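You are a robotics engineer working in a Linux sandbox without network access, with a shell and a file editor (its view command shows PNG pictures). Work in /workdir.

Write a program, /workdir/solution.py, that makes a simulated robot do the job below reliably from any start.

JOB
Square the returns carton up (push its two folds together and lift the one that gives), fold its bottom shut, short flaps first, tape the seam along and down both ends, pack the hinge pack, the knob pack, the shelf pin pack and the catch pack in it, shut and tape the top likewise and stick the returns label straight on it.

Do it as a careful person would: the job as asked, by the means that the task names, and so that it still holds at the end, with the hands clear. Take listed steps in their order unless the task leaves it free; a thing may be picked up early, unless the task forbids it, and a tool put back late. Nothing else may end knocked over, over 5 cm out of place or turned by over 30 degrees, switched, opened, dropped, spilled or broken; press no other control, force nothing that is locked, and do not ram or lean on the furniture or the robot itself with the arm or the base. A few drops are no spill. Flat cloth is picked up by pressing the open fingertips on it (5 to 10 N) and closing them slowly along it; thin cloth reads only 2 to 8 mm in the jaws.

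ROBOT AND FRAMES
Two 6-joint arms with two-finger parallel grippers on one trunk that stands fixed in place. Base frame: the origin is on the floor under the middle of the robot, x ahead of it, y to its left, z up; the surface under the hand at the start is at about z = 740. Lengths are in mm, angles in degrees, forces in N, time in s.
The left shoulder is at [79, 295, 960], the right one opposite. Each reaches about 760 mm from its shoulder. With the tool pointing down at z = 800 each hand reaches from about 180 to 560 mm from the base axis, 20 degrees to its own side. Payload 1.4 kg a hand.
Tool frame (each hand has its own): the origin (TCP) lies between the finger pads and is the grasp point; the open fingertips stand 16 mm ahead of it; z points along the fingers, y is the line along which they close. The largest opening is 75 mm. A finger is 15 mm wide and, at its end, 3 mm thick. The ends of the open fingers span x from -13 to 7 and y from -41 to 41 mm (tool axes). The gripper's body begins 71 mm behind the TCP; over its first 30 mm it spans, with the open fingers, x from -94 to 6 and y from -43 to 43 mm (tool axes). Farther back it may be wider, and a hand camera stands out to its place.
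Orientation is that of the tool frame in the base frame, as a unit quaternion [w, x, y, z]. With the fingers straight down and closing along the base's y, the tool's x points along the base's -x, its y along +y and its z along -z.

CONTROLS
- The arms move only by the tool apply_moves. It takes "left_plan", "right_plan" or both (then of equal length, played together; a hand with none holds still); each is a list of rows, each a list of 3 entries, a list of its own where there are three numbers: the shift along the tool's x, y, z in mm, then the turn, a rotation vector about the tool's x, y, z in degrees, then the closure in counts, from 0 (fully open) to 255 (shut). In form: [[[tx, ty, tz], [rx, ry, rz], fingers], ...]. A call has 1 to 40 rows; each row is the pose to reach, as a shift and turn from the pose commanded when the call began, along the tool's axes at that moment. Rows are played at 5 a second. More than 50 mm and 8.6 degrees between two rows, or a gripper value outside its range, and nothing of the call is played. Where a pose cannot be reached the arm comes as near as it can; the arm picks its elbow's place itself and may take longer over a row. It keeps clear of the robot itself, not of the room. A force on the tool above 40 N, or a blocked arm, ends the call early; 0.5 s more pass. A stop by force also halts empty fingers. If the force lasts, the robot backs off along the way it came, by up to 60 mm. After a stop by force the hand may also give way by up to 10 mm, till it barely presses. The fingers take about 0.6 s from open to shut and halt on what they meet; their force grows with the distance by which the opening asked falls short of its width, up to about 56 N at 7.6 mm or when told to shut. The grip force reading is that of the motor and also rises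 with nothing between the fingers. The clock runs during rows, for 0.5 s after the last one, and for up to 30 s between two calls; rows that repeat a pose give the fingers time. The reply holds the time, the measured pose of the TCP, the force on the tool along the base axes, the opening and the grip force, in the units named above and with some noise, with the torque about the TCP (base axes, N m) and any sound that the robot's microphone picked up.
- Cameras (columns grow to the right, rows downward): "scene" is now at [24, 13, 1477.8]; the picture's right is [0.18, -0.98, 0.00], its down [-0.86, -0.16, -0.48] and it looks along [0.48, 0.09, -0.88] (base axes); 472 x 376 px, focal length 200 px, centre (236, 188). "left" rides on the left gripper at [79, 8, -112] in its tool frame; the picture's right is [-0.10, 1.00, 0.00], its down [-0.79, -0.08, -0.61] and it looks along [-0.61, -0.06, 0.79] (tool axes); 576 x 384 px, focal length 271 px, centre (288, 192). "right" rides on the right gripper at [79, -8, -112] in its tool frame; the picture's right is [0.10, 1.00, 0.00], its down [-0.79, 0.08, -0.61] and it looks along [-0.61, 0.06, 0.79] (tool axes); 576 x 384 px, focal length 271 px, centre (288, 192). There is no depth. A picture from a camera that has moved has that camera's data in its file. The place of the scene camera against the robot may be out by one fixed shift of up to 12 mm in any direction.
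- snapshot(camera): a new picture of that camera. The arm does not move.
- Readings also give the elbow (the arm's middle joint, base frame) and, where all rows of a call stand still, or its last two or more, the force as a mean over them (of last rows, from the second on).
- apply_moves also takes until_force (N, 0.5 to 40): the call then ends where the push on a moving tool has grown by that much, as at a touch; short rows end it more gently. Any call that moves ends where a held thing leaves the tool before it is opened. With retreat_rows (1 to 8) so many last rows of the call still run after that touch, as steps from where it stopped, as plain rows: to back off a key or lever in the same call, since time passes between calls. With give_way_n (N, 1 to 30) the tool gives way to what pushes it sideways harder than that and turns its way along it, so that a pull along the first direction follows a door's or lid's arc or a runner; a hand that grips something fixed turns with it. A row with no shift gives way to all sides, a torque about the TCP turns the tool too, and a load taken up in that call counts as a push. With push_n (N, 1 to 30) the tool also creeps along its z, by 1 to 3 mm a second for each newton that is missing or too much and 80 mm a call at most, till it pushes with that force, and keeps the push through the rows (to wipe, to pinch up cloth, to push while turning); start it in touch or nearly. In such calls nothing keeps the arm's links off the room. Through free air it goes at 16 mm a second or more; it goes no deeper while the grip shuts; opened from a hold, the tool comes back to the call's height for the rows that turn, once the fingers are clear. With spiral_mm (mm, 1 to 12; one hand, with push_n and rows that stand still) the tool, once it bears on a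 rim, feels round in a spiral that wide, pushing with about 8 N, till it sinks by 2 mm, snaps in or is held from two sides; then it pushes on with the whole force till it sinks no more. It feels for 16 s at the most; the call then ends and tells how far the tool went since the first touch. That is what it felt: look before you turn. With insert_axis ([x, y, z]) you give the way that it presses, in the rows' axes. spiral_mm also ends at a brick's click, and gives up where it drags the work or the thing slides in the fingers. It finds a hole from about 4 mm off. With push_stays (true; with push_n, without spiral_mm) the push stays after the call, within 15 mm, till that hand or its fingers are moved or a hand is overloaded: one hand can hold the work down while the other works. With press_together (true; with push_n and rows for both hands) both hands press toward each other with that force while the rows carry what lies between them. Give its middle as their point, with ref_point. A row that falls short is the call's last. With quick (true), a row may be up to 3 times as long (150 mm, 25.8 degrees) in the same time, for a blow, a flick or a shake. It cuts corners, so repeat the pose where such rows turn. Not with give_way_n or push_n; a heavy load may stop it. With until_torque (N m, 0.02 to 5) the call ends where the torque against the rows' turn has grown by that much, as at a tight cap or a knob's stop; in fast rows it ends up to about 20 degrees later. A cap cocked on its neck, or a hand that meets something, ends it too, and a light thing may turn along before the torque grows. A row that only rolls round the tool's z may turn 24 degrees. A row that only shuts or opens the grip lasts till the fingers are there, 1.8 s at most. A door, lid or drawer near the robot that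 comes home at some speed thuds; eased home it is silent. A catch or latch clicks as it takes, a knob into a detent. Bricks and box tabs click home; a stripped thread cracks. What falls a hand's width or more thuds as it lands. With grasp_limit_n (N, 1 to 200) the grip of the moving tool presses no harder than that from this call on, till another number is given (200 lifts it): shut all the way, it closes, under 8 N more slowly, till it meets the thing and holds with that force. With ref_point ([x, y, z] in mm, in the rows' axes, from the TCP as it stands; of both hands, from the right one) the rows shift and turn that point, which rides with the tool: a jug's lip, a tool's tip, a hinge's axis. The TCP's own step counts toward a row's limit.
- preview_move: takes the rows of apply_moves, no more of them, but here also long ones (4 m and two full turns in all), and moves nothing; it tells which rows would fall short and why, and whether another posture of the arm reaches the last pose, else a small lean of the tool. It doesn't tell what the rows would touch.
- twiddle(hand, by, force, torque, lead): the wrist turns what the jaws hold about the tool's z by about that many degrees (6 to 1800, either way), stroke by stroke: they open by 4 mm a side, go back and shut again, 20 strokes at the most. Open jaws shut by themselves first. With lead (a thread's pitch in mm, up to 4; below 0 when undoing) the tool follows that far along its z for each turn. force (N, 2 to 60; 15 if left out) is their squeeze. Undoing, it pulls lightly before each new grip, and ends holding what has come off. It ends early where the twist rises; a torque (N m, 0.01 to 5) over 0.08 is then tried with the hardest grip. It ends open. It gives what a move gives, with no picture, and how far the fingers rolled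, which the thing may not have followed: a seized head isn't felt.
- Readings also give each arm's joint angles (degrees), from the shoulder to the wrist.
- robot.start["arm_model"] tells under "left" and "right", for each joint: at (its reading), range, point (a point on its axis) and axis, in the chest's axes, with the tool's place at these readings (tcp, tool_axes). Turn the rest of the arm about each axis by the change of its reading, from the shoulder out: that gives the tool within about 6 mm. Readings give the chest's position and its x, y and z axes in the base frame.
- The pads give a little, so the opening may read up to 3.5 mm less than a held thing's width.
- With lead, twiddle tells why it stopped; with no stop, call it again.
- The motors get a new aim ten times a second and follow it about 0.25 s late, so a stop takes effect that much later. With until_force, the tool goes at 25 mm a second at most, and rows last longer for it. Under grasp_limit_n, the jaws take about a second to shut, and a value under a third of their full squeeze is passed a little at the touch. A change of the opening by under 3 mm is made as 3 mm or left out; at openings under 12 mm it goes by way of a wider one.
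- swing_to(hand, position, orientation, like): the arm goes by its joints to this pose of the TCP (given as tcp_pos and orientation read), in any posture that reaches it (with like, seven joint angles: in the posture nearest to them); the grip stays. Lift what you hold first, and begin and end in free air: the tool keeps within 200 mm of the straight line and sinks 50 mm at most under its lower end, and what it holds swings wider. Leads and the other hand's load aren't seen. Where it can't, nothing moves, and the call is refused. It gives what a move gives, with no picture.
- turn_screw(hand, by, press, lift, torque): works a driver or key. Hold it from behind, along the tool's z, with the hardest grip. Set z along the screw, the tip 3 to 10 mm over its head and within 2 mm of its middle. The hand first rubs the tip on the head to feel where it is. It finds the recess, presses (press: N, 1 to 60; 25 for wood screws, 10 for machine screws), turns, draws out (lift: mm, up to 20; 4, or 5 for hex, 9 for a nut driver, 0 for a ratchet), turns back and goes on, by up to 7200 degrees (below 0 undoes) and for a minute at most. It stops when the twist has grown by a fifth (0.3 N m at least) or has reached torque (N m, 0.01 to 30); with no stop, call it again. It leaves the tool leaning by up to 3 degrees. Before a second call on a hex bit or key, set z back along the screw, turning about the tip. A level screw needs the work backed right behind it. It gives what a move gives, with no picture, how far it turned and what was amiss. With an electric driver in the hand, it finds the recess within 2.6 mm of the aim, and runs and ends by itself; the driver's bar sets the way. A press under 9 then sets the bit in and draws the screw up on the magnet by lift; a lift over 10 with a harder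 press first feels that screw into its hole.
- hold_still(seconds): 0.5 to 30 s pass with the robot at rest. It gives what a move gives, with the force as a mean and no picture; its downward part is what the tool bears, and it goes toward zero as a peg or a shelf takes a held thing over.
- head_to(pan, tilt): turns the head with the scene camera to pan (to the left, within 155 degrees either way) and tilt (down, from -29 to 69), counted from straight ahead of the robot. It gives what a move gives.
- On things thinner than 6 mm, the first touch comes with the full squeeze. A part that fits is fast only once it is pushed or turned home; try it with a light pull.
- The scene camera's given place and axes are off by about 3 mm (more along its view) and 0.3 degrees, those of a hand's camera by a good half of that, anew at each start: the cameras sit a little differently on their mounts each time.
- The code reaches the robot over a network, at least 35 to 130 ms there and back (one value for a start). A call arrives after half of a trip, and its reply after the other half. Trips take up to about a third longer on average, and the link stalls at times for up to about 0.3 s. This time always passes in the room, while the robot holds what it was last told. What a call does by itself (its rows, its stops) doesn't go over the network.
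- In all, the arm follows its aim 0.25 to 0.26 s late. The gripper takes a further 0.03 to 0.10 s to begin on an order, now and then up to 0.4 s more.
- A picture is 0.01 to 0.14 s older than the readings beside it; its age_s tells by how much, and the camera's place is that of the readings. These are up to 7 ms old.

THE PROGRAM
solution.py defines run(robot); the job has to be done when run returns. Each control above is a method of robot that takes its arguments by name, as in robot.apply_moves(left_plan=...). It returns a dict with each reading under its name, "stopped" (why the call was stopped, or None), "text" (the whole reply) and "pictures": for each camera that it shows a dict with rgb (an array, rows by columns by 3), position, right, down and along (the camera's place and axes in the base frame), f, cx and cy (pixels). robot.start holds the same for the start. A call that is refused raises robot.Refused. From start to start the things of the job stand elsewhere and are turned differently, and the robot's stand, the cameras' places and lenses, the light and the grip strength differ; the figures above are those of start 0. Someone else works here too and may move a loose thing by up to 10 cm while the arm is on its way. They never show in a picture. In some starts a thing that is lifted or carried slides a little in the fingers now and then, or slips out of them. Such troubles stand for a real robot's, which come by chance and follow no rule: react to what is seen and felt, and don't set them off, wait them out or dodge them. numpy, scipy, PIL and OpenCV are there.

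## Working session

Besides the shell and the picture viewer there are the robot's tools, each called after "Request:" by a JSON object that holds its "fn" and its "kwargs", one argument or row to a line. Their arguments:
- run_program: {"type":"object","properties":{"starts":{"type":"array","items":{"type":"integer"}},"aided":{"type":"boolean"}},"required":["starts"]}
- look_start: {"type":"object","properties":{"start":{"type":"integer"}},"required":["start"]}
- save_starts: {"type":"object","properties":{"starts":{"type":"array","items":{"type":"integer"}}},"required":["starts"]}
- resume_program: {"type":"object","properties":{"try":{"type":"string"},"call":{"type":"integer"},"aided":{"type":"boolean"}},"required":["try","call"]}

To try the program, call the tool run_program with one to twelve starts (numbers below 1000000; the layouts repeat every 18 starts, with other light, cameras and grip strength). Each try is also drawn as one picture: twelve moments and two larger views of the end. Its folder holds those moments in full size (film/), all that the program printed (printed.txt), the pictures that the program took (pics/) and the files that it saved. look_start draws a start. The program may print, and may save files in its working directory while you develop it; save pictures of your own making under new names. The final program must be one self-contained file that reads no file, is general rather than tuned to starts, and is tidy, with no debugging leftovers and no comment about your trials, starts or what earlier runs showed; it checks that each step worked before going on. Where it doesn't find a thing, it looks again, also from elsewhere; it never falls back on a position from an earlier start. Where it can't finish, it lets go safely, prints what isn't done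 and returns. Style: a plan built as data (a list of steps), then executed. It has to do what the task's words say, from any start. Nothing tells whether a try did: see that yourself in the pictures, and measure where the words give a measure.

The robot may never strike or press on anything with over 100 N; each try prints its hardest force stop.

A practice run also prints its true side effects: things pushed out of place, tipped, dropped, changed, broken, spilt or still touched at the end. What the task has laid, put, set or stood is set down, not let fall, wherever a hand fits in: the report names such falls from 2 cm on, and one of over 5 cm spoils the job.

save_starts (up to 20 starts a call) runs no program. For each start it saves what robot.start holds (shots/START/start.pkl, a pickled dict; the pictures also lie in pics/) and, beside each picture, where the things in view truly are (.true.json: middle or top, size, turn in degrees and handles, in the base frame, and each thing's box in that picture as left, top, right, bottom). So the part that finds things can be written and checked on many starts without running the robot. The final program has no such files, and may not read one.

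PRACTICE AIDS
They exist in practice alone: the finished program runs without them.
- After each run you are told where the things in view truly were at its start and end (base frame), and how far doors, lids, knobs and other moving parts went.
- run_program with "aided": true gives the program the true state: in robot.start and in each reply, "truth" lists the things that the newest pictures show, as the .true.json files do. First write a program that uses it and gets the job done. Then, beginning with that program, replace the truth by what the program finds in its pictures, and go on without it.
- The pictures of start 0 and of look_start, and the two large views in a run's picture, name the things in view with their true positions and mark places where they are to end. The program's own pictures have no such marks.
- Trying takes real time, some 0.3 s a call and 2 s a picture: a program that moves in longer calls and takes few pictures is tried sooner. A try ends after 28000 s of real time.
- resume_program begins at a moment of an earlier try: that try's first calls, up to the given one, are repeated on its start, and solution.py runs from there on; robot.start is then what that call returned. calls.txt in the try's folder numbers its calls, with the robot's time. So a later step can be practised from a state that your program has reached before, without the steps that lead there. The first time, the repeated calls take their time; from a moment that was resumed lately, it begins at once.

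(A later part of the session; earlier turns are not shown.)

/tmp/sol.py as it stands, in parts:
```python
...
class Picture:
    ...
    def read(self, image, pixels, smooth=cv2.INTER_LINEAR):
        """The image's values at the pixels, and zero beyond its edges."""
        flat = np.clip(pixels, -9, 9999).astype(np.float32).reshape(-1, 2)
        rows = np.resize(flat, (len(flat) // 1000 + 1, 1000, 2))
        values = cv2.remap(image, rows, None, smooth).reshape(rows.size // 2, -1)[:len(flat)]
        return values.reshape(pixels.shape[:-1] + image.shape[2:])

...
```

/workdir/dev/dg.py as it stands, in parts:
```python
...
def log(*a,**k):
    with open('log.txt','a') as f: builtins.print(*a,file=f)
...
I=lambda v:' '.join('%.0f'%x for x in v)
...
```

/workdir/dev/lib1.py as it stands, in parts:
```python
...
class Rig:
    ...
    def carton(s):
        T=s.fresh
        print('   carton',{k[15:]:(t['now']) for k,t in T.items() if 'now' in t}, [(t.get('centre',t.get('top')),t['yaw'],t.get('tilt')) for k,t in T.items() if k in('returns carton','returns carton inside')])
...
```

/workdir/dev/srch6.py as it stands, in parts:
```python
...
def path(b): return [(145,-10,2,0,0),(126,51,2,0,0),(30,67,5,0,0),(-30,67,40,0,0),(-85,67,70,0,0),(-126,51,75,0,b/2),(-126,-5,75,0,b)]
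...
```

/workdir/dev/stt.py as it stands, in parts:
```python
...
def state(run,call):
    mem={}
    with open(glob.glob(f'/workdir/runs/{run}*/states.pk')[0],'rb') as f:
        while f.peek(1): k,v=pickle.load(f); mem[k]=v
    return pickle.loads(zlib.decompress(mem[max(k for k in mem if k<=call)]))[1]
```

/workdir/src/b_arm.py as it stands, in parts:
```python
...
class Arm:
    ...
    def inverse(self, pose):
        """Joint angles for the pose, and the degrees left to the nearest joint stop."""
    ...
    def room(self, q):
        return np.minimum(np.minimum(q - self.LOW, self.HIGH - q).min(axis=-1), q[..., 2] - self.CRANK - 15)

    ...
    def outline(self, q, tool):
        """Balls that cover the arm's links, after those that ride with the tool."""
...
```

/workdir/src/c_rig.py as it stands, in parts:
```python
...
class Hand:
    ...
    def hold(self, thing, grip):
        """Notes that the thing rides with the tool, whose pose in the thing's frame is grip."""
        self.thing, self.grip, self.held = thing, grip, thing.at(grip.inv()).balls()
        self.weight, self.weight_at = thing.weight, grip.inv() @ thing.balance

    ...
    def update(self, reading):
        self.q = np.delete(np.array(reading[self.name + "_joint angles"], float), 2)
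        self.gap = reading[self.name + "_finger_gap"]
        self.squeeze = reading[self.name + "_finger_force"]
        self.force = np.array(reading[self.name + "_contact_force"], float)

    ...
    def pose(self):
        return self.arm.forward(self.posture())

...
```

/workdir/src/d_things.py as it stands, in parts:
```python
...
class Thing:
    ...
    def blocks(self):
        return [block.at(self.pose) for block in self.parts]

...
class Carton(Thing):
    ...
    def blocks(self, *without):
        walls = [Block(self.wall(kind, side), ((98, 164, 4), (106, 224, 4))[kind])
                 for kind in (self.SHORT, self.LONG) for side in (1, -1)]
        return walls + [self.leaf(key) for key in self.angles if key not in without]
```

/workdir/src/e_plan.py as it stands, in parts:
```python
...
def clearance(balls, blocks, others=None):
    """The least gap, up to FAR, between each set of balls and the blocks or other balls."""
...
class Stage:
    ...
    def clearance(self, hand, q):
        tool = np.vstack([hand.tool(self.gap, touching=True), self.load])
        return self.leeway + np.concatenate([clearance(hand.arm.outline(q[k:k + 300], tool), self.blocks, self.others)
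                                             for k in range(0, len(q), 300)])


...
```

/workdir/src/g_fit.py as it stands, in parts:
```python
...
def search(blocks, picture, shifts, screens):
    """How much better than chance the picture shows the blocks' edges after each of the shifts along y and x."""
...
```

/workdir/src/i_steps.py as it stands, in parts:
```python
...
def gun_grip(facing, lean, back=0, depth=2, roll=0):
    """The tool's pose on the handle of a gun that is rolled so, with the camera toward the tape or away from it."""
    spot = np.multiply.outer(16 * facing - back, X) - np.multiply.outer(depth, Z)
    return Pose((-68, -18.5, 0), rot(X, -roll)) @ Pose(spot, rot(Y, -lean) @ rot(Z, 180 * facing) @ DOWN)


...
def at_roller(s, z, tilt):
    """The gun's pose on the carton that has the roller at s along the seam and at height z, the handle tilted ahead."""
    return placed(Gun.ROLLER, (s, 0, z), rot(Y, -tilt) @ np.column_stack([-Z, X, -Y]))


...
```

```bash
cd /workdir; cat mk drall build; cat dev/ed.py; cat dev/dg.py; ls dev
```

```text
#!/bin/bash
# mk RUN CALL FROM TO : solution.py that resumes
cat > /workdir/solution.py <<EOF
import sys; sys.path.insert(0,'/workdir/dev')
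from dg import *
def run(robot):
    g=D(robot); L,R=g.hands; g.watching=${W:-False}; g.cheat=${C:-False}
    $( [ "$1" != "-" ] && echo "g.resume('$1',$2); L,R=g.hands" )
    ${PRE}
    steps(g,$3,$4)
    ${POST}
    away(g)
EOF
#!/bin/bash
export OMP_NUM_THREADS=1
L=(${@:-$(seq 0 17)}); h=$(( (${#L[@]}+1)/2 ))
python3 -u ./dr ${L[@]:0:$h} > /tmp/dA.txt 2>&1 & 
: > /tmp/dB.txt; [ ${#L[@]} -gt 1 ] && python3 -u ./dr ${L[@]:$h} > /tmp/dB.txt 2>&1; wait
cat /tmp/dA.txt /tmp/dB.txt | sed -e 's/= survey //; s/= realign //g; s/= park_gun 350 -660 20 //g; s/= shift 134 //g; s/= tape //g; s/= inspect_tape //g; s/= take_label = stick_label = inspect_label = return_gun = aside //; s/= \(make_room\|square\|tip_short\|fold_short [0-9]*\|fold_long -*1\|crease_long\|stow [a-z ]*pack\|lay_over\|set_upright\) //g; s/ 769 / /; s/ 746 / /; s/ 874 / /; s/ 795 / /; s/= //g' | tr '\n' ' ' | sed 's/#### layout/\n/g; s/   */  /g' | cut -c1-${W:-420}
#!/usr/bin/env python3
# build [out]: the single tidy file
import glob,re,sys,ast
text=open('/workdir/src/head.txt').read()
for f in sorted(glob.glob('/workdir/src/?_*.py')):
    s=open(f).read()
    s=re.sub(r'^from [a-z]_\w+ import \*\n','',s)
    s=re.sub(r'\n    def watch\(self, tag\):\n        pass\n','',s)
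    s=re.sub(r'^ *self\.watch\(.*\)\n','',s,flags=re.M)
    text+=s
ast.parse(text); assert 'watch' not in text
open(sys.argv[1] if len(sys.argv)>1 else '/workdir/solution.py','w').write(text)
print(len(text.split('\n')),'lines')
def sub(f,a,b,n=1):
    f='/workdir/src/'+f if '/' not in f else f
    import glob; f=glob.glob(f+'*')[0] if not f.endswith('.py') else f
    s=open(f).read(); assert s.count(a)>=1,(f,a); assert n==0 or s.count(a)==1,('many',f,a); open(f,'w').write(s.replace(a,b))
# debugging layer over the tidy sources
import sys,pickle,os,time,glob,builtins,zlib
sys.path.insert(0,'/workdir/src')
import importlib
for _m in sorted(glob.glob('/workdir/src/?_*.py')): _last=importlib.import_module(os.path.basename(_m)[:-3]); globals().update({k:v for k,v in vars(_last).items() if not k.startswith('__')})
DRY=os.environ.get('DRY')
def log(*a,**k):
    with open('log.txt','a') as f: builtins.print(*a,file=f)
if not DRY: print=_last.print=log
np.set_printoptions(precision=1,suppress=True,linewidth=220)
cv2.setNumThreads(1)
I=lambda v:' '.join('%.0f'%x for x in v)
TRUE={'carton':'returns carton','tape gun':'red tape gun','leaflet':'carton leaflet'}
TB={0:(540,-148),1:(495,-248),2:(537,-197),3:(539,-254),4:(632,-204),5:(547,-153),6:(634,-202),7:(543,-250),8:(588,-95),9:(536,-202),10:(502,-100),11:(546,-99),12:(536,-101),13:(547,-101),14:(583,-96),15:(584,-201),16:(540,-253),17:(546,-205)}
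class Spy:
    def __init__(s,robot):
        s.r=robot; s.start=robot.start; s.Refused=robot.Refused; s.n=0; s.truth={}; s.fresh={}; s.note(robot.start,0)
    def note(s,r,snap):
        if not snap: s.fresh={}
        if r.get('truth') is not None and (snap or not s.truth): s.fresh.update({t['name']:t for t in r['truth']}); s.truth.update(s.fresh)
    def __getattr__(s,name):
        def f(**kw):
            r=getattr(s.r,name)(**kw)
            if name!='preview_move': s.n+=1
            if name=='snapshot' and 'heard' in r.get('text',''): print('    (between calls)',[l for l in r['text'].split('\n') if 'heard' in l])
            s.note(r,name=='snapshot'); return r
        return f
def slim(p):
    q=copy.copy(p); q.hand=None
    for k in('edges','wide_edges','halved'): vars(q).pop(k,None)
    return q
def true_carton(T,old,gauge):
    """the carton by the truth, in the convention nearest to the old one"""
    W={k.split()[2]:t for k,t in T.items() if k.endswith('wall')}; out=[]
    for k,t in W.items():
        c,z=vec(*t['centre']),unit(vec(*t['axis'])); e=unit(vec(*t['pivot'])-c); a=180-t['now'] if k=='back' else t['now']
        if k=='back': u=e; d=rot(z,a)@u; n=np.cross(z,u); m=c-80*d-2*n
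        else: d=e if k=='left' else -e; u=rot(z,-a)@d; sg=1 if k=='left' else -1; m=c+sg*110*u+sg*2*np.cross(d,z)
        out.append((m,u,z,d))
    if not out: return None
    m,x,z,d=np.mean(out,axis=0); x0,z0=x,z
    z=z*np.sign(z@old.pose.R[:,2]+1e-6); x=x*np.sign(x@old.pose.R[:,0]+1e-6)
    P=Pose(m,axes(z,np.cross(z,x))); c=old.at(gauge@P); d=d*np.sign(d@P.R[:,1]); c.lean=atan2d(d@P.R[:,0],d@P.R[:,1])
    for k,t in T.items():
        if k.endswith('flap'):
            w=k.split(); end=(1 if w[3]=='bottom' else -1)*int(np.sign(z@z0)); kind=int(w[2] in('front','back'))
            side=(1 if w[2] in('right','back') else -1)*int(np.sign(np.cross(z0,x0)@P.R[:,1]) if kind else np.sign(x0@x))
            c.angles[end,kind,side]=t['now']
    return c
def why(hand,st,q):
    tool=np.vstack([hand.tool(st.gap,touching=True),st.load]); b=hand.arm.outline(q,tool); o=[(k.gaps(b).min(),'B'+I(k.pose.p)+'/'+I(2*k.half),b[k.gaps(b).argmin()],k.gaps(b).argmin()) for k in st.blocks]
    if st.others is not None:
        d=norm(b[:,None,:3]-st.others[:,:3])-b[:,None,3]-st.others[:,3]; i,j=np.unravel_index(d.argmin(),d.shape); o.append((d.min(),'other '+I(st.others[j]),b[i],i))
    m=min(o,key=lambda t:t[0]); return f'{m[0]:.0f} {m[1]} ball {m[3]}/{len(b)} {I(m[2])}'
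WHY=os.environ.get('WHY','@')
class D(Worker):
    verbose=False; mem={}; gauge=Pose(); watching=False; cheat=True; looks_=0
    def __init__(s,robot):
        super().__init__(Spy(robot)); s.t0=time.time()
    SKIP=('play','split','robot','reading','t0','mem','verbose','watching','cheat')
    def keep(s):
        if DRY: return
        s.mem[s.robot.n]=zlib.compress(pickle.dumps((s.robot.truth,{k:v for k,v in s.__dict__.items() if k not in s.SKIP})))
        with open('states.pk','ab') as f: pickle.dump((s.robot.n,s.mem[s.robot.n]),f)
    def mark(s,n):
        if DRY: return print('=',n,end=' ') if n not in('slide','stand_up','shift 55','park_gun') else print('=',n,I(s.carton.pose.p if n!='park_gun' else s.gun.pose.p),I([(s.carton if n!='park_gun' else s.gun).pose.yaw]),end=' ')
        s.keep(); print(f'== {n} at call {s.robot.n}, clock {s.reading["clock"]:.0f}, real {time.time()-s.t0:.0f}, cpu {time.process_time():.0f}')
    def act(s,*a):
        n=s.robot.n; super().act(*a)
        if s.robot.n>n or DRY: s.mark(' '.join(map(str,a)))
    def drag(s,hand,pack,*b):
        a=pack.pose.p; super().drag(hand,pack,*b); print('  DRAG',pack.name,I(a),'->',I(pack.pose.p))
    def trip(s):
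        if s.tripping: s.tripping=False; raise Failure('trip')
    def recover(s):
        if DRY: raise Failure('dry')
        super().recover(); s.mark('recovered')
    def carry_out(s,words,actions):
        print(f'STEP {[p[0] for p in PLAN+[(words,0)]].index(words)} {words} {s.robot.n}') if not DRY else 0; return super().carry_out(words,actions)
    def look_at_flaps(s):
        if DRY: return
        b=dict(s.carton.angles); super().look_at_flaps()
        if max(abs(b[k]-s.carton.angles[k]) for k in b)>13: print('   flaps',I(list(b.values())[:4]),'->',I(list(s.carton.angles.values())[:4]))
    def resume(s,run,call):
        with open(glob.glob(f'/workdir/runs/{run}*/states.pk')[0],'rb') as f:
            while f.peek(1):
                k,v=pickle.load(f)
                if k<=call: s.mem[k]=v
        if not DRY:
            with open('states.pk','wb') as f:
                for kv in s.mem.items(): pickle.dump(kv,f)
        T,rest=pickle.loads(zlib.decompress(s.mem[max(s.mem)])); s.robot.n=call; s.robot.truth=T; s.__dict__.update(rest)
        for h in s.hands:
            if DRY: s.robot.r.set(h)
            else: h.update(s.reading)
        return s
    split=0
    def play(s,rows,options,patience=12):
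        if patience<12: print("    halt",s.robot.n,(s.reading["stopped"] or str([l for l in s.reading["text"].split("\n") if "reach" in l]))[:200])
        n=len(next(iter(rows.values())))
        if s.split and n>s.split and len(rows)==2:
            for k in range(0,n,s.split): s.play({h:w[k:k+s.split] for h,w in rows.items()},options)
            return
        for hand,ws in rows.items():
            m=min([hand.arm.inverse(w.pose)[1] for w in ws]+[99])
            if m<2: print('  !! room',hand.name,round(m,1))
        try: super().play(rows,options,patience)
        except Failure:
            for hand in rows: s.show(hand)
            print('    STOP',s.robot.n,(s.reading['stopped'] or str([l for l in s.reading['text'].split('\n') if 'reach' in l]))[:300]); s.keep(); raise
        if s.verbose:
            for hand in rows: s.show(hand)
        known=('clock','left_','right_','chest','head pan','left joints','right joints','stopped','stops so far')
        ex=[l for l in s.reading['text'].split('\n') if l and not l.startswith(known)]
        if ex: print('    TEXT',s.robot.n,ex)
        s.keep()
    def anchor(s,hand):
        e=lambda:I(hand.nominal.forward(hand.q).p-hand.sent.p); a=e(); super().anchor(hand); print('    anchor',hand.name,a,'->',e(),hand.adrift)
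    def plan(s,hand,stages,what,**o):
        for n,_ in enumerate(ever_closer(stages)):
            poses,cost=choose(hand,stages,**o)
            if cost<1e3: break
        if n: print('  CLOSER',n,what)
        if cost>LOUD:
            r=[hand.arm.inverse(p) for p in poses]
            c=[st.clearance(hand,q[None])[0] for (q,_),st in zip(r,stages)]
            print(f'  plan {hand.name[0]} {what}: cost {cost:.0f} room {I([x[1] for x in r])} clear {I(c)}')
            if WHY in what: [print('\n      ',why(hand,st,q),'tool',I(p.p),I(p.R[:,2]*10)) for (q,_),st,p in zip(r,stages,poses)]
        if cost>=1e3: raise NoRoom(f"the {hand.name} hand has no room to {what}")
        return poses
    def best_grip(s,stages,what,hands=None):
        for n,_ in enumerate(ever_closer(stages)):
            cost,hand=min(((rate(hand,stages),hand) for hand in hands or s.hands),key=lambda o:o[0].min()); i=cost.argmin()
            if cost[i]<1e3: break
        if n: print('  CLOSER',n,what)
        if cost[i]>LOUD:
            al=[((st.poses+sh)[i],st) for st in stages for sh in st.shifts]
            r=[hand.arm.inverse(p) for p,st in al]
            c=[st.clearance(hand,q[None])[0] for (q,_),(_,st) in zip(r,al)]
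            print(f'  grip {hand.name[0]} {what}: cost {cost[i]:.0f} room {I([x[1] for x in r])} clear {I(c)}')
            if WHY in what: [print('      ',why(hand,st,q),'tool',I(p.p),I(p.R[:,2]*10)) for (q,_),(p,st) in zip(r,al)]
        if cost[i]>=1e3: raise NoRoom(f"no hand has room to {what}")
        return hand,i
    def travel(s,hand,pose,*a,**k):
        try: super().travel(hand,pose,*a,**k)
        except Failure as e:
            if 'no free way' in str(e):
                for nm,p in(('from',hand.aim.pose),('to',pose)):
                    q,room=hand.arm.inverse(p); b=hand.arm.outline(q,hand.tool(a[0] if a and not hand.thing else None))
                    c={t.name[:6]:int(clearance(b,t.blocks())) for t in s.things if t is not hand.thing}; c['trunk']=int(clearance(b,TRUNK)); c['other']=int(clearance(b,[],s.other(hand).outline()))
                    print('   NOWAY',nm,I(p.p),'room %.0f'%room,{k:v for k,v in c.items() if v<15})
            raise
    def show(s,hand):
        p=hand.pose(); a=hand.aim.pose
        print(f"[{s.robot.n}] {hand.name[0]} p={I(p.p)} e={I(p.p-a.p)}|{I(rotvec(p.R@a.R.T))} F={I(hand.force)} g={hand.gap:.0f}/{hand.squeeze:.0f} q={I(hand.q)}")
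    def snap(s,c,name):
        if not DRY: p=s.picture(c); cv2.imwrite(name+'.png',p.rgb[:,:,::-1]); pickle.dump(slim(p),open(name+'.pkl','wb'))
    def true(s,th,T=None):
        T=s.robot.fresh if T is None else T
        if th.name=='carton': return true_carton(T,th,s.gauge)
        t=T.get(TRUE.get(th.name,th.name))
        if t and 'centre' in t:
            tw=th.at(s.gauge@level(*t['centre'],t['yaw'])); tw.tilt=t.get('tilt')
            if th.turn==90 and tw.pose.R[:,0]@th.pose.R[:,0]<0: tw.pose=tw.pose@Pose(R=rot(Z,180))
            return tw
    def tell(s,th,tr):
        o=f'{th.name[:6]} {I(th.pose.p)} y{th.pose.yaw:.0f}'
        up=lambda c:[c.lean,*list(c.angles.values())[:4]]
        if th.name=='carton': o+=' ['+I(up(th))+']'
        if tr:
            o+=f' ERR {I(th.pose.p-tr.pose.p)}|{I(rotvec(th.pose.R@tr.pose.R.T))}'+(f' tilt{tr.tilt}' if getattr(tr,'tilt',0) else '')
            if th.name=='carton': o+=' ['+I(np.subtract(up(th),up(tr)))+']'
        return o
    def accept(s,thing,found,share,pictures):
        tr=s.true(found) if s.things and hasattr(s,'surveyed') else None
        if hasattr(s,'surveyed'):
            with open(f'look{s.robot.n}.pk','wb') as f: pickle.dump(dict(thing=thing,found=found,true=tr,pictures=[slim(p) for p in pictures[-3:]],screens=s.screens(thing),T=s.robot.fresh),f)
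            print(f'   look {s.robot.n} {"".join(p.camera[0] for p in pictures)} {share:.2f}',s.tell(found,tr),'moved',I(thing.pose.distance(found.pose)))
        if s.cheat and tr and thing.name=='carton':
            if max(found.pose.distance(tr.pose))>5 or abs(found.lean-tr.lean)>5 or share<=thing.sure: print('      (truth used)'); found=tr; share=1
        return super().accept(thing,found,share,pictures)
    def survey(s):
        if DRY:
            T=s.robot.truth; s.carton.turn=60; s.things=[s.table,s.carton,s.leaflet,s.feeder,s.gun,*s.packs.values()]; s.table.pose=level(*TB[s.robot.r.n],740,0)
            for th in s.things[1:]:
                t=T[TRUE.get(th.name,th.name)]; th.pose=level(*t['centre'],t['yaw'])
            s.carton.pose=s.carton.pose@Pose((80,0,4.5),rot(X,90)); s.aside(); return
        super().survey(); s.surveyed=True
        E=[(th.pose.p,tr.pose.p) for th in s.things[3:] for tr in [s.true(th,s.robot.truth)] if tr]
        if E:
            a,b=np.array(E).transpose(1,0,2); w=np.array([1,3,.5,.5,.5,.5])[:len(a)]; ca,cb=w@a/w.sum(),w@b/w.sum(); da,db=(a-ca)[:,:2],(b-cb)[:,:2]
            yaw=atan2d(w@(db[:,0]*da[:,1]-db[:,1]*da[:,0]),w@(da*db).sum(1)); s.gauge=Pose(ca*(1,1,0),rot(Z,yaw))@Pose(-cb*(1,1,0))
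            print('  gauge',I((ca-cb)),'%.1f'%yaw,'errs',' '.join('%.0f'%norm(th.pose.p-tr.pose.p) for th in s.things[1:] for tr in [s.true(th,s.robot.truth)] if tr))
    def look(s,thing): return Pose() if DRY else super().look(thing)
    def bare_of_tape(s):
        if not DRY: return super().bare_of_tape()
        for out,h in ((-X,s.left),(X,s.right)): s.peek(s.carton.pose@(114*out+32*Z),-s.carton.pose.R@(out+.8*Z),(200,250,300),[h])
        return []
    def picture(s,*a): return None if DRY else super().picture(*a)
    def label_at(s,p): return False if DRY else super().label_at(p)
    def inspect_label(s): return DRY or super().inspect_label()
    def follows(s,thing): return True if DRY else super().follows(thing)
    def glance(s,thing): return True if DRY else super().glance(thing)
    def check_grip(s,hand,*a):
        if DRY: return 0,0
        r=super().check_grip(hand,*a); print('      slip',I(r),'gap %.1f/%.0f'%(hand.gap,hand.squeeze)); return r
    def watch(s,tag):
        if DRY: return
        if not s.watching: return print('   ##',tag,'F',I(s.left.force),'|',I(s.right.force)) if str(tag).startswith(('floor','miss','label','follows')) else where(s,tag) if tag=='roll' and s.robot.start.get('truth') else 0
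        s.robot.snapshot(camera='scene'); c=s.true(s.carton)
        print('   ##',s.robot.n,tag,c and s.tell(c,None),c and 'z '+I(c.pose.R[:,2]*100),'F',I(s.left.force),'|',I(s.right.force))
    def pick(s,hand,thing,pose,*a):
        if DRY: s.robot.r.width[hand.name]=thing.width-2
        r=super().pick(hand,thing,pose,*a)
        if DRY: s.robot.r.width[hand.name]=0
        return r
if DRY: _last.ATTEMPTS=1
LOUD=int(os.environ.get('LOUD',30))
def away(g):
    if not DRY: g.snap('scene','end')
    g.robot.head_to(pan=150,tilt=-20)
def steps(g,a=0,b=99):
    plan=PLAN[a:b]
    if getattr(g,'tripping',0): plan[0]=(plan[0][0],[('trip',)]+plan[0][1])
    try: left=g.work(plan)
    except Exception: import traceback; print(traceback.format_exc()[-900:]); left=[('crash',0)]
    print('END',g.robot.n,'%.0f'%g.reading['clock'],'NOT DONE '+left[0][0] if left else 'done')
def where(g,tag=''):
    g.robot.snapshot(camera='scene'); h=g.right; t=g.robot.fresh.get('red tape gun'); c=g.true(g.carton,g.robot.truth) or g.carton
    F=h.pose()@h.grip.inv(); o=''
    if t and t.get('handles'):
        m,hd=g.gauge@vec(*t['centre']),g.gauge@vec(*t['handles'][0]); a,b=unit(F.R@vec(-93,-18.5,0)),unit(hd-m)
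        R=rot(np.cross(a,b)+1e-9,np.degrees(np.arccos(min(1,a@b))))@F.R; G=c.pose.inv()@Pose(m,R); o=f'true {I(G@Gun.ROLLER)} t{atan2d(G.R[2,1],G.R[0,1]):.0f}'
    G=g.carton.pose.inv()@F; A=g.carton.pose.inv()@h.aim.pose@h.grip.inv()
    print('  ',g.robot.n,tag,o,'| fk',I(G@Gun.ROLLER),'t%.0f'%atan2d(G.R[2,1],G.R[0,1]),'| aim',I(A@Gun.ROLLER),'F',I(c.pose.R.T@h.force),'c',I(g.carton.pose.inv()@c.pose.p))
def ends(g,tag,which='L'):
    c=g.carton.pose
    for nm,t,w,h in (("T",(0,0,55),-Z,g.left),("R",(114,0,20),c.R@vec(-1,0,-.8),g.right),("L",(-114,0,20),c.R@vec(1,0,-.8),g.left)):
        if nm in which: p=g.peek(c@t,w,(200,250,300),[h]); cv2.imwrite(tag+nm+".png",p.rgb[:,:,::-1]); pickle.dump((slim(p),g.carton),open(tag+nm+".pkl","wb"))
def drops(g,parts):
    R=g.right
    for part in parts:
        print('DROP',part)
        g.aside(g.left); g.pick(R,g.gun,g.gun.pose@WORK_GRIP)
        got=[]; g.play=lambda rows,o,*a: got.append(rows[R]); g.travel(R,g.gun_at(165,14,3)); del g.play
        with contextlib.suppress(Failure): g.play({R:got[0][:max(1,int(part*len(got[0])))]},{})
        print('  at',I(g.gun.pose.p),'z',I(g.gun.pose.R[:,2]*10),'x',I(g.gun.pose.R[:,0]*10))
        with contextlib.suppress(Failure): g.play({R:[Way(R.aim.pose,60)]*4},{})
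        g.tripping=True
        if not g.carry_out('tape the bottom',[('trip',),('park_gun',)]): print('NOT RECOVERED'); return
        print('RECOVERED',g.robot.n)
__pycache__
arms.py
ba.py
ba1.py
ba2.py
base0.py
calall.py
core.py
crop.py
dbg.py
design.py
dg.py
dry.py
ed.py
f.py
fitarm.py
fitfk.py
fitk.py
gunm.py
gunmap.py
hyp.py
lay.py
lib1.py
lk.py
m.py
mos.py
orth18.py
outl.py
packs.py
park.py
reg.py
rp.py
shape.py
sq.py
srch1.py
srch2.py
srch3.py
srch4.py
srch5.py
srch6.py
st.py
state
stt.py
sv.py
t_turn.py
tails.py
tips.py
tmp1.py
top.py
tr.py
two.py
why.py
z.py
```

```bash
cd /workdir; cat sm lg; sed -n 110,196p src/d_things.py; grep -n -A75 "STEP 12" runs/132_start82/log.txt | cut -c1-190 | head -90
```

```text
#!/usr/bin/env python3
# summary of the last n runs' logs: troubles and big errors only
import sys,glob,re
n=int(sys.argv[1]) if len(sys.argv)>1 else 1
for d in sorted(glob.glob('/workdir/runs/*'))[-n:]:
    print('##',d[14:]); last=''; seen={}
    try: L=open(d+'/log.txt').read().split('\n')
    except Exception as e: print(e); continue
    for l in L:
        s=l.strip()
        if s.startswith('=='): last=s[3:].split(', clock')[0].replace(' at call','@'); continue
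        if s.startswith(('STEP','##','[','plan','grip','gauge','!!','STOP')) or not s: continue
        if s.startswith('look'):
            m=re.search(r'ERR ([-\d ]+)\|([-\d ]+)',s); sh=float(s.split()[3]); mv=[float(x) for x in s.split('moved')[1].split()]
            e=max(abs(float(x)) for x in m.group(1).split()) if m else 0; a=abs(float(m.group(2).split()[2])) if m else 0
            if e<7 and a<5 and sh>.62 and mv[0]<20 and mv[1]<15: continue
        m=re.match(r'\d+ (\w+) true (\S+) (\S+) (\S+) .*aim (\S+) (\S+) (\S+)',s)
        if m and max(abs(float(m[k])-float(m[k+3])) for k in(2,3,4))<17: continue
        if s.startswith('anchor') or s.endswith("['heard: snap']"): continue
        if s.startswith('slip'):
            if max(float(x) for x in s.split()[1:3])<8: continue
        if s.startswith(('TEXT','(between')) and not re.search('thud|crack|tear|snap|crush|left the',s): continue
        key=re.sub(r'[-\d. ]','',s)[:40]; seen[key]=seen.get(key,0)+1
        if seen[key]>3: continue
        print(' ',('('+last+') ' if last else '')+s[:int(sys.argv[2]) if len(sys.argv)>2 else 150]); last=''
#!/bin/bash
d=$(ls -d /workdir/runs/* | tail -${1:-1} | head -1); echo $d; cat $d/log.txt | cut -c1-${2:-190}
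        twin.mark, twin.sure = (Gun.HANDLE, 0.6) if roll else (Gun.mark, Gun.sure)
        twin.shown = Gun.shown + [Gun.PLATE] * (roll == 180)
        return twin

    def variants(self):
        return [self.rolled(roll) for roll in self.RESTS]

    def settle(self):
        vars(self).update(vars(max(self.variants(), key=lambda twin: twin.pose.R[2] @ self.pose.R[2])))


class Carton(Thing):
    """x runs along the seam, z toward the upper end; the origin is midway between the walls.

    lean is the angle by which it is out of square, with the wall at +y shifted toward +x.
    angles holds how far each flap (end, kind, side) is folded in; taped tells whether the upper ones are fixed."""
    FLAP, SPAN = 81.0, (150, 216)
    SHORT, LONG = 0, 1
    sure, pallor, taped, range = 0.56, -0.06, False, ((330, -180), 270)

    def __init__(self, name):
        super().__init__(name, Pose(Z * (TABLE + 6.5), rot(X, 90)))
        self.lean, self.guesses = 88.0, []
        self.angles = {key: 0.0 for key in itertools.product((1, -1), (self.SHORT, self.LONG), (1, -1))}

    @property
    def stands(self):
        return self.pose.R[2, 2] > 0.9

    @property
    def spread(self):
        return (8, 8, 5, 2, 12, 5, 5, 5, 5)[:3 if self.lean > 83 else 9 if self.stands else 5]

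    def at(self, pose):
        twin = super().at(pose)
        twin.angles = dict(self.angles)
        return twin

    def changed(self, x):
        """After x, y and the turn may come changes of the height, the lean and the upper flaps' angles."""
        twin, (rise, lean, *flaps) = super().changed(x), np.r_[x[3:], np.zeros(9 - len(x))]
        twin.lean += lean
        lying, u = abs(self.pose.R[2, 1]), self.pose.R[:, 0]
        twin.pose += Z * rise + lying * 80 * (Z * (cosd(twin.lean) - cosd(self.lean)) + u * (sind(twin.lean) - sind(self.lean)))
        for key, angle in zip(self.angles, [] if self.taped else flaps):
            twin.angles[key] += angle
        return twin

    def variants(self):
        return [self, *self.guesses]

    def sheared(self, lean, fixed=-1):
        """The lying carton with another lean, and its lower wall (-1) or its upper wall (1) over the same spot."""
        twin = self.changed(vec(0, 0, 0, 0, lean - self.lean))
        return twin.at(twin.pose + (fixed + 1) * (self.pose.p - twin.pose.p) * (1, 1, 0))

    def folded(self, kind):
        """The lesser angle of a pair of flaps of the upper end."""
        return min(self.angles[1, kind, side] for side in (1, -1))

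    def wall(self, kind, side):
        """A wall's frame: the origin is in its middle, x is the carton's z, z its outward normal."""
        slanted = rot(Z, -self.lean)
        out = side * (slanted @ X, Y)[kind]
        middle = side * (110 * X, slanted @ Y * 80)[kind] + 2 * out
        return self.pose @ Pose(middle, np.column_stack([Z, np.cross(out, Z), out]))

    def flap(self, end, kind, side, angle=None):
        """A flap's frame: the origin is mid-hinge, x runs out along it, z is its outward normal."""
        angle = self.angles[end, kind, side] if angle is None else angle
        return self.wall(kind, side) @ Pose(X * end * (49, 53)[kind], rot(Z, 90 - 90 * end) @ rot(Y, angle))

    def leaf(self, key, angle=None):
        return Block(self.flap(*key, angle) @ Pose(X * self.FLAP / 2), (self.FLAP, self.SPAN[key[1]], 4))

    def fold(self, kind, angle, end=1):
        self.angles.update({(end, kind, side): angle for side in (1, -1)})

    def flip(self):
        """Counts the other end as the upper one."""
        self.pose, self.taped = self.pose @ Pose(R=rot(X, 180)), False
        self.angles = {(end, kind, side): self.angles[-end, kind, side * (1 - 2 * kind)] for end, kind, side in self.angles}

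    def blocks(self, *without):
        walls = [Block(self.wall(kind, side), ((98, 164, 4), (106, 224, 4))[kind])
                 for kind in (self.SHORT, self.LONG) for side in (1, -1)]
        return walls + [self.leaf(key) for key in self.angles if key not in without]
210:STEP 12 tape the top 646
211-   look 650 sr 0.77 tape g 351 -664 769 y21 ERR 2 -0 0|0 0 -0 moved 1 0
212-   look 655 sr 0.76 tape g 349 -667 824 y21 ERR 0 -2 -1|-0 1 0 moved 2 0
213-      slip 2 0 gap 21.8/53
214-   look 658 sl 0.82 carton 441 -139 793 y-86 [0 87 87 42 46] ERR 2 -2 -2|0 0 -1 [1 -0 0 0 -0] moved 2 0
215-   look 663 sl 0.76 carton 442 -140 795 y-87 [-0 86 89 91 91] ERR 3 -3 -0|0 0 -2 [0 -4 -1 1 1] moved 2 1
216-   look 666 slr 0.77 tape g 456 -347 946 y-126 ERR 0 -1 -3|46 -79 -43 tilt89 moved 3 1
217-      slip 3 1 gap 21.8/53
218-   668 roll true 139 -4 13 t2 | fk 137 -3 11 t3 | aim 140 0 14 F -0 3 -4 c -3 -3 0
219-    TEXT 669 ['heard: rip']
220-   670 roll true 123 -2 13 t2 | fk 126 -1 11 t4 | aim 126 2 16 F 6 1 -5 c -3 -3 0
221-    TEXT 671 ['heard: rip']
222-   672 roll true 123 5 49 t2 | fk 125 5 46 t3 | aim 126 3 46 F 8 1 -7 c -3 -3 0
223-   674 roll true 115 0 75 t0 | fk 116 -1 72 t1 | aim 128 -1 71 F -1 1 -7 c -3 -3 0
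224-   676 roll true 98 -0 74 t2 | fk 95 -1 71 t2 | aim 100 -0 70 F 1 -2 -5 c -3 -3 0
225-    TEXT 677 ['heard: rip']
226-   678 roll true 94 -5 68 t1 | fk 92 0 69 t2 | aim 95 0 66 F -0 -1 4 c -3 -3 0
227-    TEXT 679 ['heard: rip, rip']
228-   680 roll true 51 4 67 t3 | fk 47 6 70 t4 | aim 43 -0 66 F 3 -2 5 c -3 -3 0
229-   682 roll true 46 2 67 t3 | fk 42 3 70 t4 | aim 38 -4 66 F 0 3 4 c -3 -3 0
230-      slip 0 0 gap 21.8/52
231-    TEXT 687 ['heard: rip, rip, rip']
232-   688 roll true -6 4 66 t30 | fk -7 3 69 t30 | aim -10 -0 64 F 2 -1 6 c -3 -3 0
233-    TEXT 689 ['heard: rip, rip']
234-   690 roll true -42 -2 66 t61 | fk -45 -5 70 t62 | aim -52 -2 63 F 5 -2 5 c -3 -3 0
235-    TEXT 691 ['heard: rip, rip']
236-   692 roll true -78 4 64 t84 | fk -81 1 69 t86 | aim -86 1 63 F 5 -2 6 c -3 -3 0
237-    TEXT 693 ['heard: rip']
238-   694 roll true -105 7 64 t84 | fk -109 2 69 t85 | aim -109 1 63 F 5 -1 5 c -3 -3 0
239-   696 roll true -110 8 65 t83 | fk -114 2 66 t84 | aim -111 -0 66 F 5 -4 -1 c -3 -3 0
240-   698 roll true -136 4 67 t83 | fk -142 -1 68 t84 | aim -139 -2 66 F 5 -3 -2 c -3 -3 0
241-   700 roll true -134 4 37 t84 | fk -138 -1 39 t85 | aim -137 -1 34 F 4 -2 -2 c -3 -3 0
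242-      slip 0 0 gap 21.8/53
243-    TEXT 705 ['heard: rip']
244-   706 roll true -128 1 29 t83 | fk -126 1 31 t84 | aim -126 0 36 F -7 -0 -4 c 2 -1 0
245-   708 roll true -127 3 25 t78 | fk -125 3 25 t78 | aim -126 -0 23 F -13 2 -6 c 2 -1 0
246-    TEXT 709 ['heard: rip']
247-   710 roll true -127 0 2 t70 | fk -126 1 4 t70 | aim -126 -2 4 F -11 1 -5 c 2 -1 0
248-    TEXT 715 ['heard: snap']
249-   look 719 sr 0.76 tape g 351 -667 832 y20 ERR 2 -1 -2|-1 -0 -1 tilt1 moved 4 2
250-      slip 2 1 gap 21.8/53
251-== tape at call 723, clock 1202, real 2070, cpu 154
252-   look 726 s 0.78 carton 443 -142 796 y-85 [-0 90 90 73 74] moved 3 1
253-== inspect_tape at call 733, clock 1223, real 2089, cpu 155
254-STEP 13 stick the label on 733
255-   look 738 sl 0.84 label  495 219 777 y-91 ERR -2 -3 0|0 0 -0 moved 4 0
256-== take_label at call 743, clock 1241, real 2117, cpu 156
257-   look 747 slr 0.63 carton 442 -143 795 y-86 [-0 90 90 90 90] ERR 1 -1 -0|0 0 -2 [0 0 0 -0 -0] moved 2 0
258-   ## miss [ 0.3  1.9 -0. ] F -0 1 3 | -0 0 1
259-   ## miss [-0.4  1.4 -2.3] F -0 2 2 | -1 -0 0
260-   ## miss [-0.4 -0.2 -1.1] F -1 1 2 | 1 0 1
261-   ## miss [ 0.4 -1.1 -1.1] F -1 -0 2 | -1 0 -0
262-   ## miss [-0.2 -0.3  0.9] F 1 -2 2 | 0 0 0
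263-   ## miss [ 0.4 -1.   3.6] F -2 1 4 | -0 1 -0
264-== stick_label at call 767, clock 1289, real 2228, cpu 160
265-   look 769 s 0.77 carton 442 -144 795 y-85 [0 90 90 90 90] moved 1 0
266-   ## label 0.82 [ 2.9 -1.   0. ] 0.1 F 0 -0 -0 | -1 1 -1
267-== inspect_label at call 770, clock 1293, real 2233, cpu 161
268-STEP 14 put the tape gun back 770
269-   look 773 sr 0.79 tape g 346 -664 769 y21 ERR -1 1 0|0 0 -1 moved 5 0
270-   look 778 sr 0.73 tape g 346 -664 824 y21 ERR -1 1 -1|0 -1 -0 moved 2 2
271-      slip 2 2 gap 21.8/53
272-   look 781 sr 0.76 tape g 357 -409 829 y10 ERR -0 2 -1|1 2 0 tilt2 moved 4 2
273-      slip 2 1 gap 21.8/53
274-   look 787 sr 0.80 tape g 355 -411 769 y9 ERR -1 3 0|0 0 -1 moved 2 0
275-== return_gun at call 787, clock 1317, real 2271, cpu 163
276-STEP 15 take the hands away 787
277-== aside at call 788, clock 1321, real 2274, cpu 163
278-END 788 1321 done
```

```bash
cd /workdir; cat dev/stt.py; cat > /tmp/an1.py <<'EOF'
import sys,re,glob; sys.path.insert(0,'/workdir/dev')
from stt import *
S_=[(165,14,3),(126,14,3),(126,42,3),(128,70,3),(92,66,3),(40,66,3),(-10,64,30),(-50,63,60),(-80,63,84),(-104,63,85),(-140,66,85),(-140,36,85),(-126,36,85),(-126,20,78),(-126,4,70),(-140,6,55),(-175,22,40),(-175,100,30)]
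for run in sorted(glob.glob('/workdir/runs/132*'))[:5]:
    L=open(run+'/log.txt').read()
    for m in re.finditer(r'STEP (5|12) tape the (\w+) (\d+)',L):
        nxt=re.search(r'look (\d+) sl \S+ carton',L[m.end():])
        S=state(run.split('/')[-1],int(nxt.group(1))+1); g=Job.__new__(Job); vars(g).update(S)
        R=g.right; print(run[-2:],m.group(2),I(g.carton.pose.p),'%.0f'%g.carton.pose.yaw)
        for lean in (-15,-10,-5,0,5,10):
            G=gun_grip(1,lean); P=[g.carton.pose@at_roller(*s)@G for s in S_]
            r=[R.arm.inverse(p) for p in P]; q=np.array([a for a,b in r]); room=np.array([b for a,b in r])
            R.hold(g.gun,G); cl=[clearance(R.outline(p),g.blocks(g.carton,g.table)) for p in P]
            print('   ',lean,'room min %.0f at'%room.min(),S_[room.argmin()],'q',I(q[room.argmin()]),'| q5 max %.0f'%q[:,4].max(),'clear %.0f'%min(cl),S_[int(np.argmin(cl))], 'first room %.0f'%room[:6].min())
EOF
python3 /tmp/an1.py
```

```text
import os,sys; os.environ['DRY']='1'; sys.path[:0]=['/workdir/dev','/workdir']
from dg import *
def state(run,call):
    mem={}
    with open(glob.glob(f'/workdir/runs/{run}*/states.pk')[0],'rb') as f:
        while f.peek(1): k,v=pickle.load(f); mem[k]=v
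    return pickle.loads(zlib.decompress(mem[max(k for k in mem if k<=call)]))[1]
68 bottom 439 -126 872 -84
    -15 room min 19 at (126, 14, 3) q 2 -14 156 -66 85 -2 | q5 max 140 clear 36 (-140, 36, 85) first room 19
    -10 room min 22 at (126, 14, 3) q 2 -18 153 -54 85 -2 | q5 max 145 clear 37 (-140, 36, 85) first room 22
    -5 room min 26 at (126, 14, 3) q 2 -21 149 -42 86 -3 | q5 max 150 clear 39 (-140, 36, 85) first room 26
    0 room min 22 at (-140, 36, 85) q 72 64 68 -39 156 -82 | q5 max 156 clear 40 (165, 14, 3) first room 30
    5 room min 17 at (-140, 36, 85) q 72 67 60 -32 161 -81 | q5 max 161 clear 40 (165, 14, 3) first room 35
    10 room min 12 at (-140, 36, 85) q 72 71 50 -23 166 -78 | q5 max 166 clear 40 (165, 14, 3) first room 40
68 top 431 -152 793 -85
    -15 room min -12 at (165, 14, 3) q -14 11 165 -100 72 1 | q5 max 141 clear -1 (-140, 36, 85) first room -12
    -10 room min 3 at (165, 14, 3) q -14 2 164 -85 72 -0 | q5 max 146 clear -1 (-140, 36, 85) first room 3
    -5 room min 12 at (126, 14, 3) q -3 -7 163 -70 82 -3 | q5 max 151 clear -1 (-140, 36, 85) first room 12
    0 room min 15 at (126, 14, 3) q -3 -13 160 -56 83 -3 | q5 max 157 clear 0 (-140, 36, 85) first room 15
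    5 room min 16 at (-140, 36, 85) q 71 74 66 -45 162 -80 | q5 max 162 clear 2 (-140, 36, 85) first room 19
    10 room min 11 at (-140, 36, 85) q 71 76 59 -36 167 -77 | q5 max 167 clear 6 (-140, 36, 85) first room 23
72 bottom 441 -108 872 -82
    -15 room min 20 at (165, 14, 3) q -5 -9 153 -68 77 0 | q5 max 139 clear 31 (-140, 36, 85) first room 20
    -10 room min 24 at (126, 14, 3) q 5 -15 151 -55 86 -2 | q5 max 144 clear 32 (-140, 36, 85) first room 24
    -5 room min 28 at (126, 14, 3) q 5 -18 147 -44 87 -3 | q5 max 149 clear 34 (-140, 36, 85) first room 28
    0 room min 23 at (-140, 36, 85) q 73 65 64 -38 155 -83 | q5 max 155 clear 37 (-140, 66, 85) first room 32
    5 room min 18 at (-140, 36, 85) q 73 69 56 -31 160 -82 | q5 max 160 clear 38 (-140, 66, 85) first room 36
    10 room min 13 at (-140, 36, 85) q 73 74 45 -22 165 -79 | q5 max 165 clear 40 (165, 14, 3) first room 42
72 top 440 -142 793 -85
    -15 room min -11 at (165, 14, 3) q -11 12 162 -99 74 1 | q5 max 140 clear 2 (-140, 36, 85) first room -11
    -10 room min 3 at (165, 14, 3) q -11 4 161 -85 74 -0 | q5 max 145 clear 1 (-140, 36, 85) first room 3
    -5 room min 14 at (126, 14, 3) q -1 -4 161 -70 84 -3 | q5 max 150 clear 1 (-140, 36, 85) first room 14
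    0 room min 17 at (126, 14, 3) q -1 -10 158 -57 84 -3 | q5 max 155 clear 2 (-140, 36, 85) first room 17
    5 room min 17 at (-140, 36, 85) q 71 76 62 -44 161 -82 | q5 max 161 clear 4 (-140, 36, 85) first room 21
    10 room min 12 at (-140, 36, 85) q 71 79 53 -35 166 -79 | q5 max 166 clear 3 (-140, 36, 85) first room 25
75 bottom 404 -181 873 -88
    -15 room min 12 at (126, 14, 3) q -11 -27 163 -60 77 0 | q5 max 144 clear 30 (-126, 36, 85) first room 12
    -10 room min 15 at (126, 14, 3) q -11 -32 160 -47 77 -1 | q5 max 149 clear 32 (-126, 36, 85) first room 15
    -5 room min 20 at (126, 14, 3) q -10 -34 155 -35 78 -2 | q5 max 154 clear 36 (-126, 36, 85) first room 20
    0 room min 19 at (-140, 36, 85) q 71 55 85 -47 159 -82 | q5 max 159 clear 40 (165, 14, 3) first room 24
    5 room min 14 at (-140, 36, 85) q 71 57 79 -40 164 -79 | q5 max 164 clear 40 (165, 14, 3) first room 29
    10 room min 9 at (-140, 36, 85) q 71 60 72 -31 169 -75 | q5 max 169 clear 40 (165, 14, 3) first room 35
75 top 393 -159 794 -93
    -15 room min -14 at (165, 14, 3) q -14 -1 179 -102 79 -1 | q5 max 149 clear 2 (-140, 36, 85) first room -14
    -10 room min -2 at (126, 14, 3) q 1 -17 177 -79 93 -4 | q5 max 153 clear 2 (-140, 36, 85) first room -2
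    -5 room min 1 at (126, 14, 3) q 1 -27 174 -60 94 -3 | q5 max 158 clear 4 (-140, 36, 85) first room 1
    0 room min 5 at (126, 14, 3) q 1 -33 170 -45 94 -3 | q5 max 163 clear 6 (-140, 36, 85) first room 5
    5 room min 10 at (-140, 36, 85) q 70 78 57 -36 168 -78 | q5 max 168 clear 8 (-140, 36, 85) first room 10
    10 room min 5 at (-140, 36, 85) q 70 81 46 -20 173 -69 | q5 max 173 clear 10 (-140, 36, 85) first room 15
82 bottom 430 -121 872 -82
    -15 room min 18 at (126, 14, 3) q 2 -15 157 -66 84 -2 | q5 max 140 clear 25 (-140, 36, 85) first room 18
    -10 room min 21 at (126, 14, 3) q 2 -19 154 -54 84 -2 | q5 max 145 clear 26 (-140, 36, 85) first room 21
    -5 room min 25 at (126, 14, 3) q 3 -22 150 -42 85 -3 | q5 max 150 clear 28 (-140, 36, 85) first room 25
    0 room min 22 at (-140, 36, 85) q 74 62 71 -41 156 -83 | q5 max 156 clear 32 (-140, 36, 85) first room 29
    5 room min 17 at (-140, 36, 85) q 74 65 63 -35 161 -81 | q5 max 161 clear 33 (-140, 66, 85) first room 34
    10 room min 12 at (-140, 36, 85) q 74 69 55 -26 166 -78 | q5 max 166 clear 35 (-140, 66, 85) first room 39
82 top 441 -139 793 -86
    -15 room min -11 at (165, 14, 3) q -9 11 164 -99 77 0 | q5 max 141 clear 7 (-140, 36, 85) first room -11
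    -10 room min 3 at (165, 14, 3) q -9 3 163 -85 77 -1 | q5 max 146 clear 6 (-140, 36, 85) first room 3
    -5 room min 13 at (126, 14, 3) q 1 -6 162 -70 87 -3 | q5 max 151 clear 6 (-140, 36, 85) first room 13
    0 room min 16 at (126, 14, 3) q 1 -11 159 -57 88 -3 | q5 max 156 clear 6 (-140, 36, 85) first room 16
    5 room min 17 at (-140, 36, 85) q 70 79 55 -40 161 -81 | q5 max 161 clear 5 (-140, 36, 85) first room 20
    10 room min 12 at (-140, 36, 85) q 70 83 45 -30 166 -78 | q5 max 166 clear 2 (-140, 36, 85) first room 24
91 bottom 444 -157 872 -89
    -15 room min 18 at (126, 14, 3) q -2 -16 157 -66 86 -2 | q5 max 141 clear 40 (165, 14, 3) first room 18
    -10 room min 21 at (126, 14, 3) q -2 -20 154 -53 86 -3 | q5 max 145 clear 40 (165, 14, 3) first room 21
    -5 room min 25 at (126, 14, 3) q -2 -23 150 -42 87 -3 | q5 max 151 clear 40 (165, 14, 3) first room 25
    0 room min 22 at (-140, 36, 85) q 67 64 68 -40 156 -84 | q5 max 156 clear 40 (165, 14, 3) first room 29
    5 room min 17 at (-140, 36, 85) q 68 67 60 -33 161 -82 | q5 max 161 clear 40 (165, 14, 3) first room 34
    10 room min 12 at (-140, 36, 85) q 68 71 50 -25 166 -79 | q5 max 166 clear 40 (165, 14, 3) first room 39
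91 top 430 -181 793 -85
    -15 room min -12 at (165, 14, 3) q -20 13 162 -100 65 4 | q5 max 139 clear -1 (-140, 36, 85) first room -12
    -10 room min 2 at (165, 14, 3) q -20 4 161 -86 65 1 | q5 max 144 clear -1 (-140, 36, 85) first room 2
    -5 room min 13 at (126, 14, 3) q -11 -6 162 -70 75 -2 | q5 max 150 clear -0 (-140, 36, 85) first room 13
    0 room min 16 at (126, 14, 3) q -10 -11 159 -57 75 -3 | q5 max 155 clear 1 (-140, 36, 85) first room 16
    5 room min 18 at (-140, 36, 85) q 70 68 78 -53 160 -82 | q5 max 160 clear 3 (-140, 36, 85) first room 20
    10 room min 13 at (-140, 36, 85) q 70 71 72 -47 165 -79 | q5 max 165 clear 3 (-175, 22, 40) first room 24
```

```bash
cd /workdir; for r in runs/132*; do echo -n "${r: -2}: "; grep -B1 "^      slip" $r/log.txt | grep -v "^--" | awk '/look/{s=$4; n=$5} /slip/{ if (n=="tape") printf "%s(%s/%s) ", s,$2,$3; s="-"}'; echo; done; grep -h "other arm" runs/132*/log.txt | cut -c1-260 | head -8; sed -n 1,30p src/a_geo.py
```

```text
68: 0.81(3/1) 0.74(4/1) 0.77(3/1) 0.77(6/1) 0.75(7/1) -(0/0) 0.76(4/4) 0.78(1/1) 0.78(6/1) -(0/0) -(0/0) 0.76(10/2) 0.77(2/1) 0.56(0/0) 0.50(0/0) 0.78(4/1) 0.74(2/1) 0.78(2/2) 0.77(6/2) -(0/0) -(0/0) 0.77(8/4) 0.79(1/1) 0.78(2/1) 0.78(2/1) 0.77(1/0) 
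72: 0.78(3/1) 0.74(3/2) 0.77(1/2) 0.77(7/2) -(0/0) -(0/0) 0.77(6/1) 0.78(1/2) 0.76(6/2) -(0/0) -(0/0) 0.76(5/1) 0.75(1/1) 0.79(4/1) 
75: 0.75(4/1) 0.76(2/1) 0.80(2/2) 0.75(8/1) -(0/0) -(0/0) 0.80(6/3) 0.80(3/1) 0.77(5/1) -(0/0) -(0/0) 0.81(8/2) 0.80(1/1) 0.77(5/1) -(0/0) -(0/0) 0.79(5/2) 0.79(4/1) 0.76(4/1) 
82: 0.76(4/0) 0.73(5/1) 0.76(2/2) 0.75(4/1) -(0/0) -(0/0) 0.76(4/1) 0.76(2/0) 0.77(3/1) -(0/0) -(0/0) 0.76(2/1) 0.73(2/2) 0.76(2/1) 
91: 0.81(3/1) 0.77(3/2) 0.81(4/1) 0.77(3/2) -(0/0) -(0/0) 0.82(6/1) 0.82(2/1) 0.76(4/1) -(0/0) -(0/0) 0.81(3/2) 0.76(1/0) 0.79(1/0) 
92: 0.78(3/1) 0.77(2/1) 0.81(1/2) 0.77(18/5) 0.77(1/5) 0.77(3/4) 0.76(5/2) 0.79(3/1) 0.82(2/5) 0.81(2/2) 0.77(4/5) -(0/0) -(0/0) 0.81(4/1) 0.81(2/1) 0.77(3/1) 0.81(2/2) 0.81(0/1) 0.77(4/0) -(0/0) -(0/0) 0.79(2/2) 0.81(4/1) 0.76(2/3) -(0/0) -(0/0) 0.81(3/5) 0.76(4/0) 0.78(1/1) 
94: 0.76(4/1) 0.76(4/1) 0.80(1/2) 0.75(5/1) -(0/0) -(0/0) 0.81(3/1) 0.79(1/1) 0.76(3/1) -(0/0) -(0/0) 0.81(3/1) 0.80(1/2) 0.77(4/1) -(0/0) -(0/0) 0.81(3/1) 0.75(2/2) 0.74(4/2) 
96: 0.78(4/1) 0.78(4/1) 0.82(2/0) 0.77(4/1) -(0/0) -(0/0) 0.83(4/2) 0.82(2/1) 0.77(3/1) -(0/0) -(0/0) 0.82(5/1) 0.78(1/1) 0.76(3/2) 
    halt 269 ['right hand out of reach, approached as far as the arm can: row 2 (row 2: the arm would meet the other arm; short by 8.0 mm and 3.0 degrees)']
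    STOP 270 ['right hand out of reach, approached as far as the arm can: row 1 (row 1: the arm would meet the other arm; short by 12.0 mm and 2.0 degrees)']
    STOP 270 ['right hand out of reach, approached as far as the arm can: row 1 (row 1: the arm would meet the other arm; short by 12.0 mm and 2.0 degrees)']
tape the bottom: a move was cut short: right hand out of reach, approached as far as the arm can: row 1 (row 1: the arm would meet the other arm; short by 12.0 mm and 2.0 degrees)
    STOP 274 ['right hand out of reach, approached as far as the arm can: row 2 (row 2: the arm would meet the other arm; short by 13.0 mm and 0.0 degrees)']
    STOP 844 ['right hand out of reach, approached as far as the arm can: row 2 (row 2: the arm would meet the other arm; short by 13.0 mm and 4.0 degrees)']
tape the top: a move was cut short: right hand out of reach, approached as far as the arm can: row 2 (row 2: the arm would meet the other arm; short by 13.0 mm and 4.0 degrees)
    STOP 848 ['right hand out of reach, approached as far as the arm can: row 4 (row 4: the arm would meet the other arm; short by 13.0 mm and 0.0 degrees)']
import contextlib
import copy
import functools
import itertools
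import math
import re

import cv2
import numpy as np
from scipy import ndimage, optimize, spatial
from scipy.spatial.transform import Rotation

X, Y, Z = np.eye(3)
HANDS = ("left", "right")


class Failure(Exception):
    """A step did not work."""


class NoRoom(Failure):
    """The arms cannot do a thing where it is wanted."""


class Moved(Failure):
    """A thing is not where the step was planned for."""


# ---------------------------------------------------------------- geometry
```

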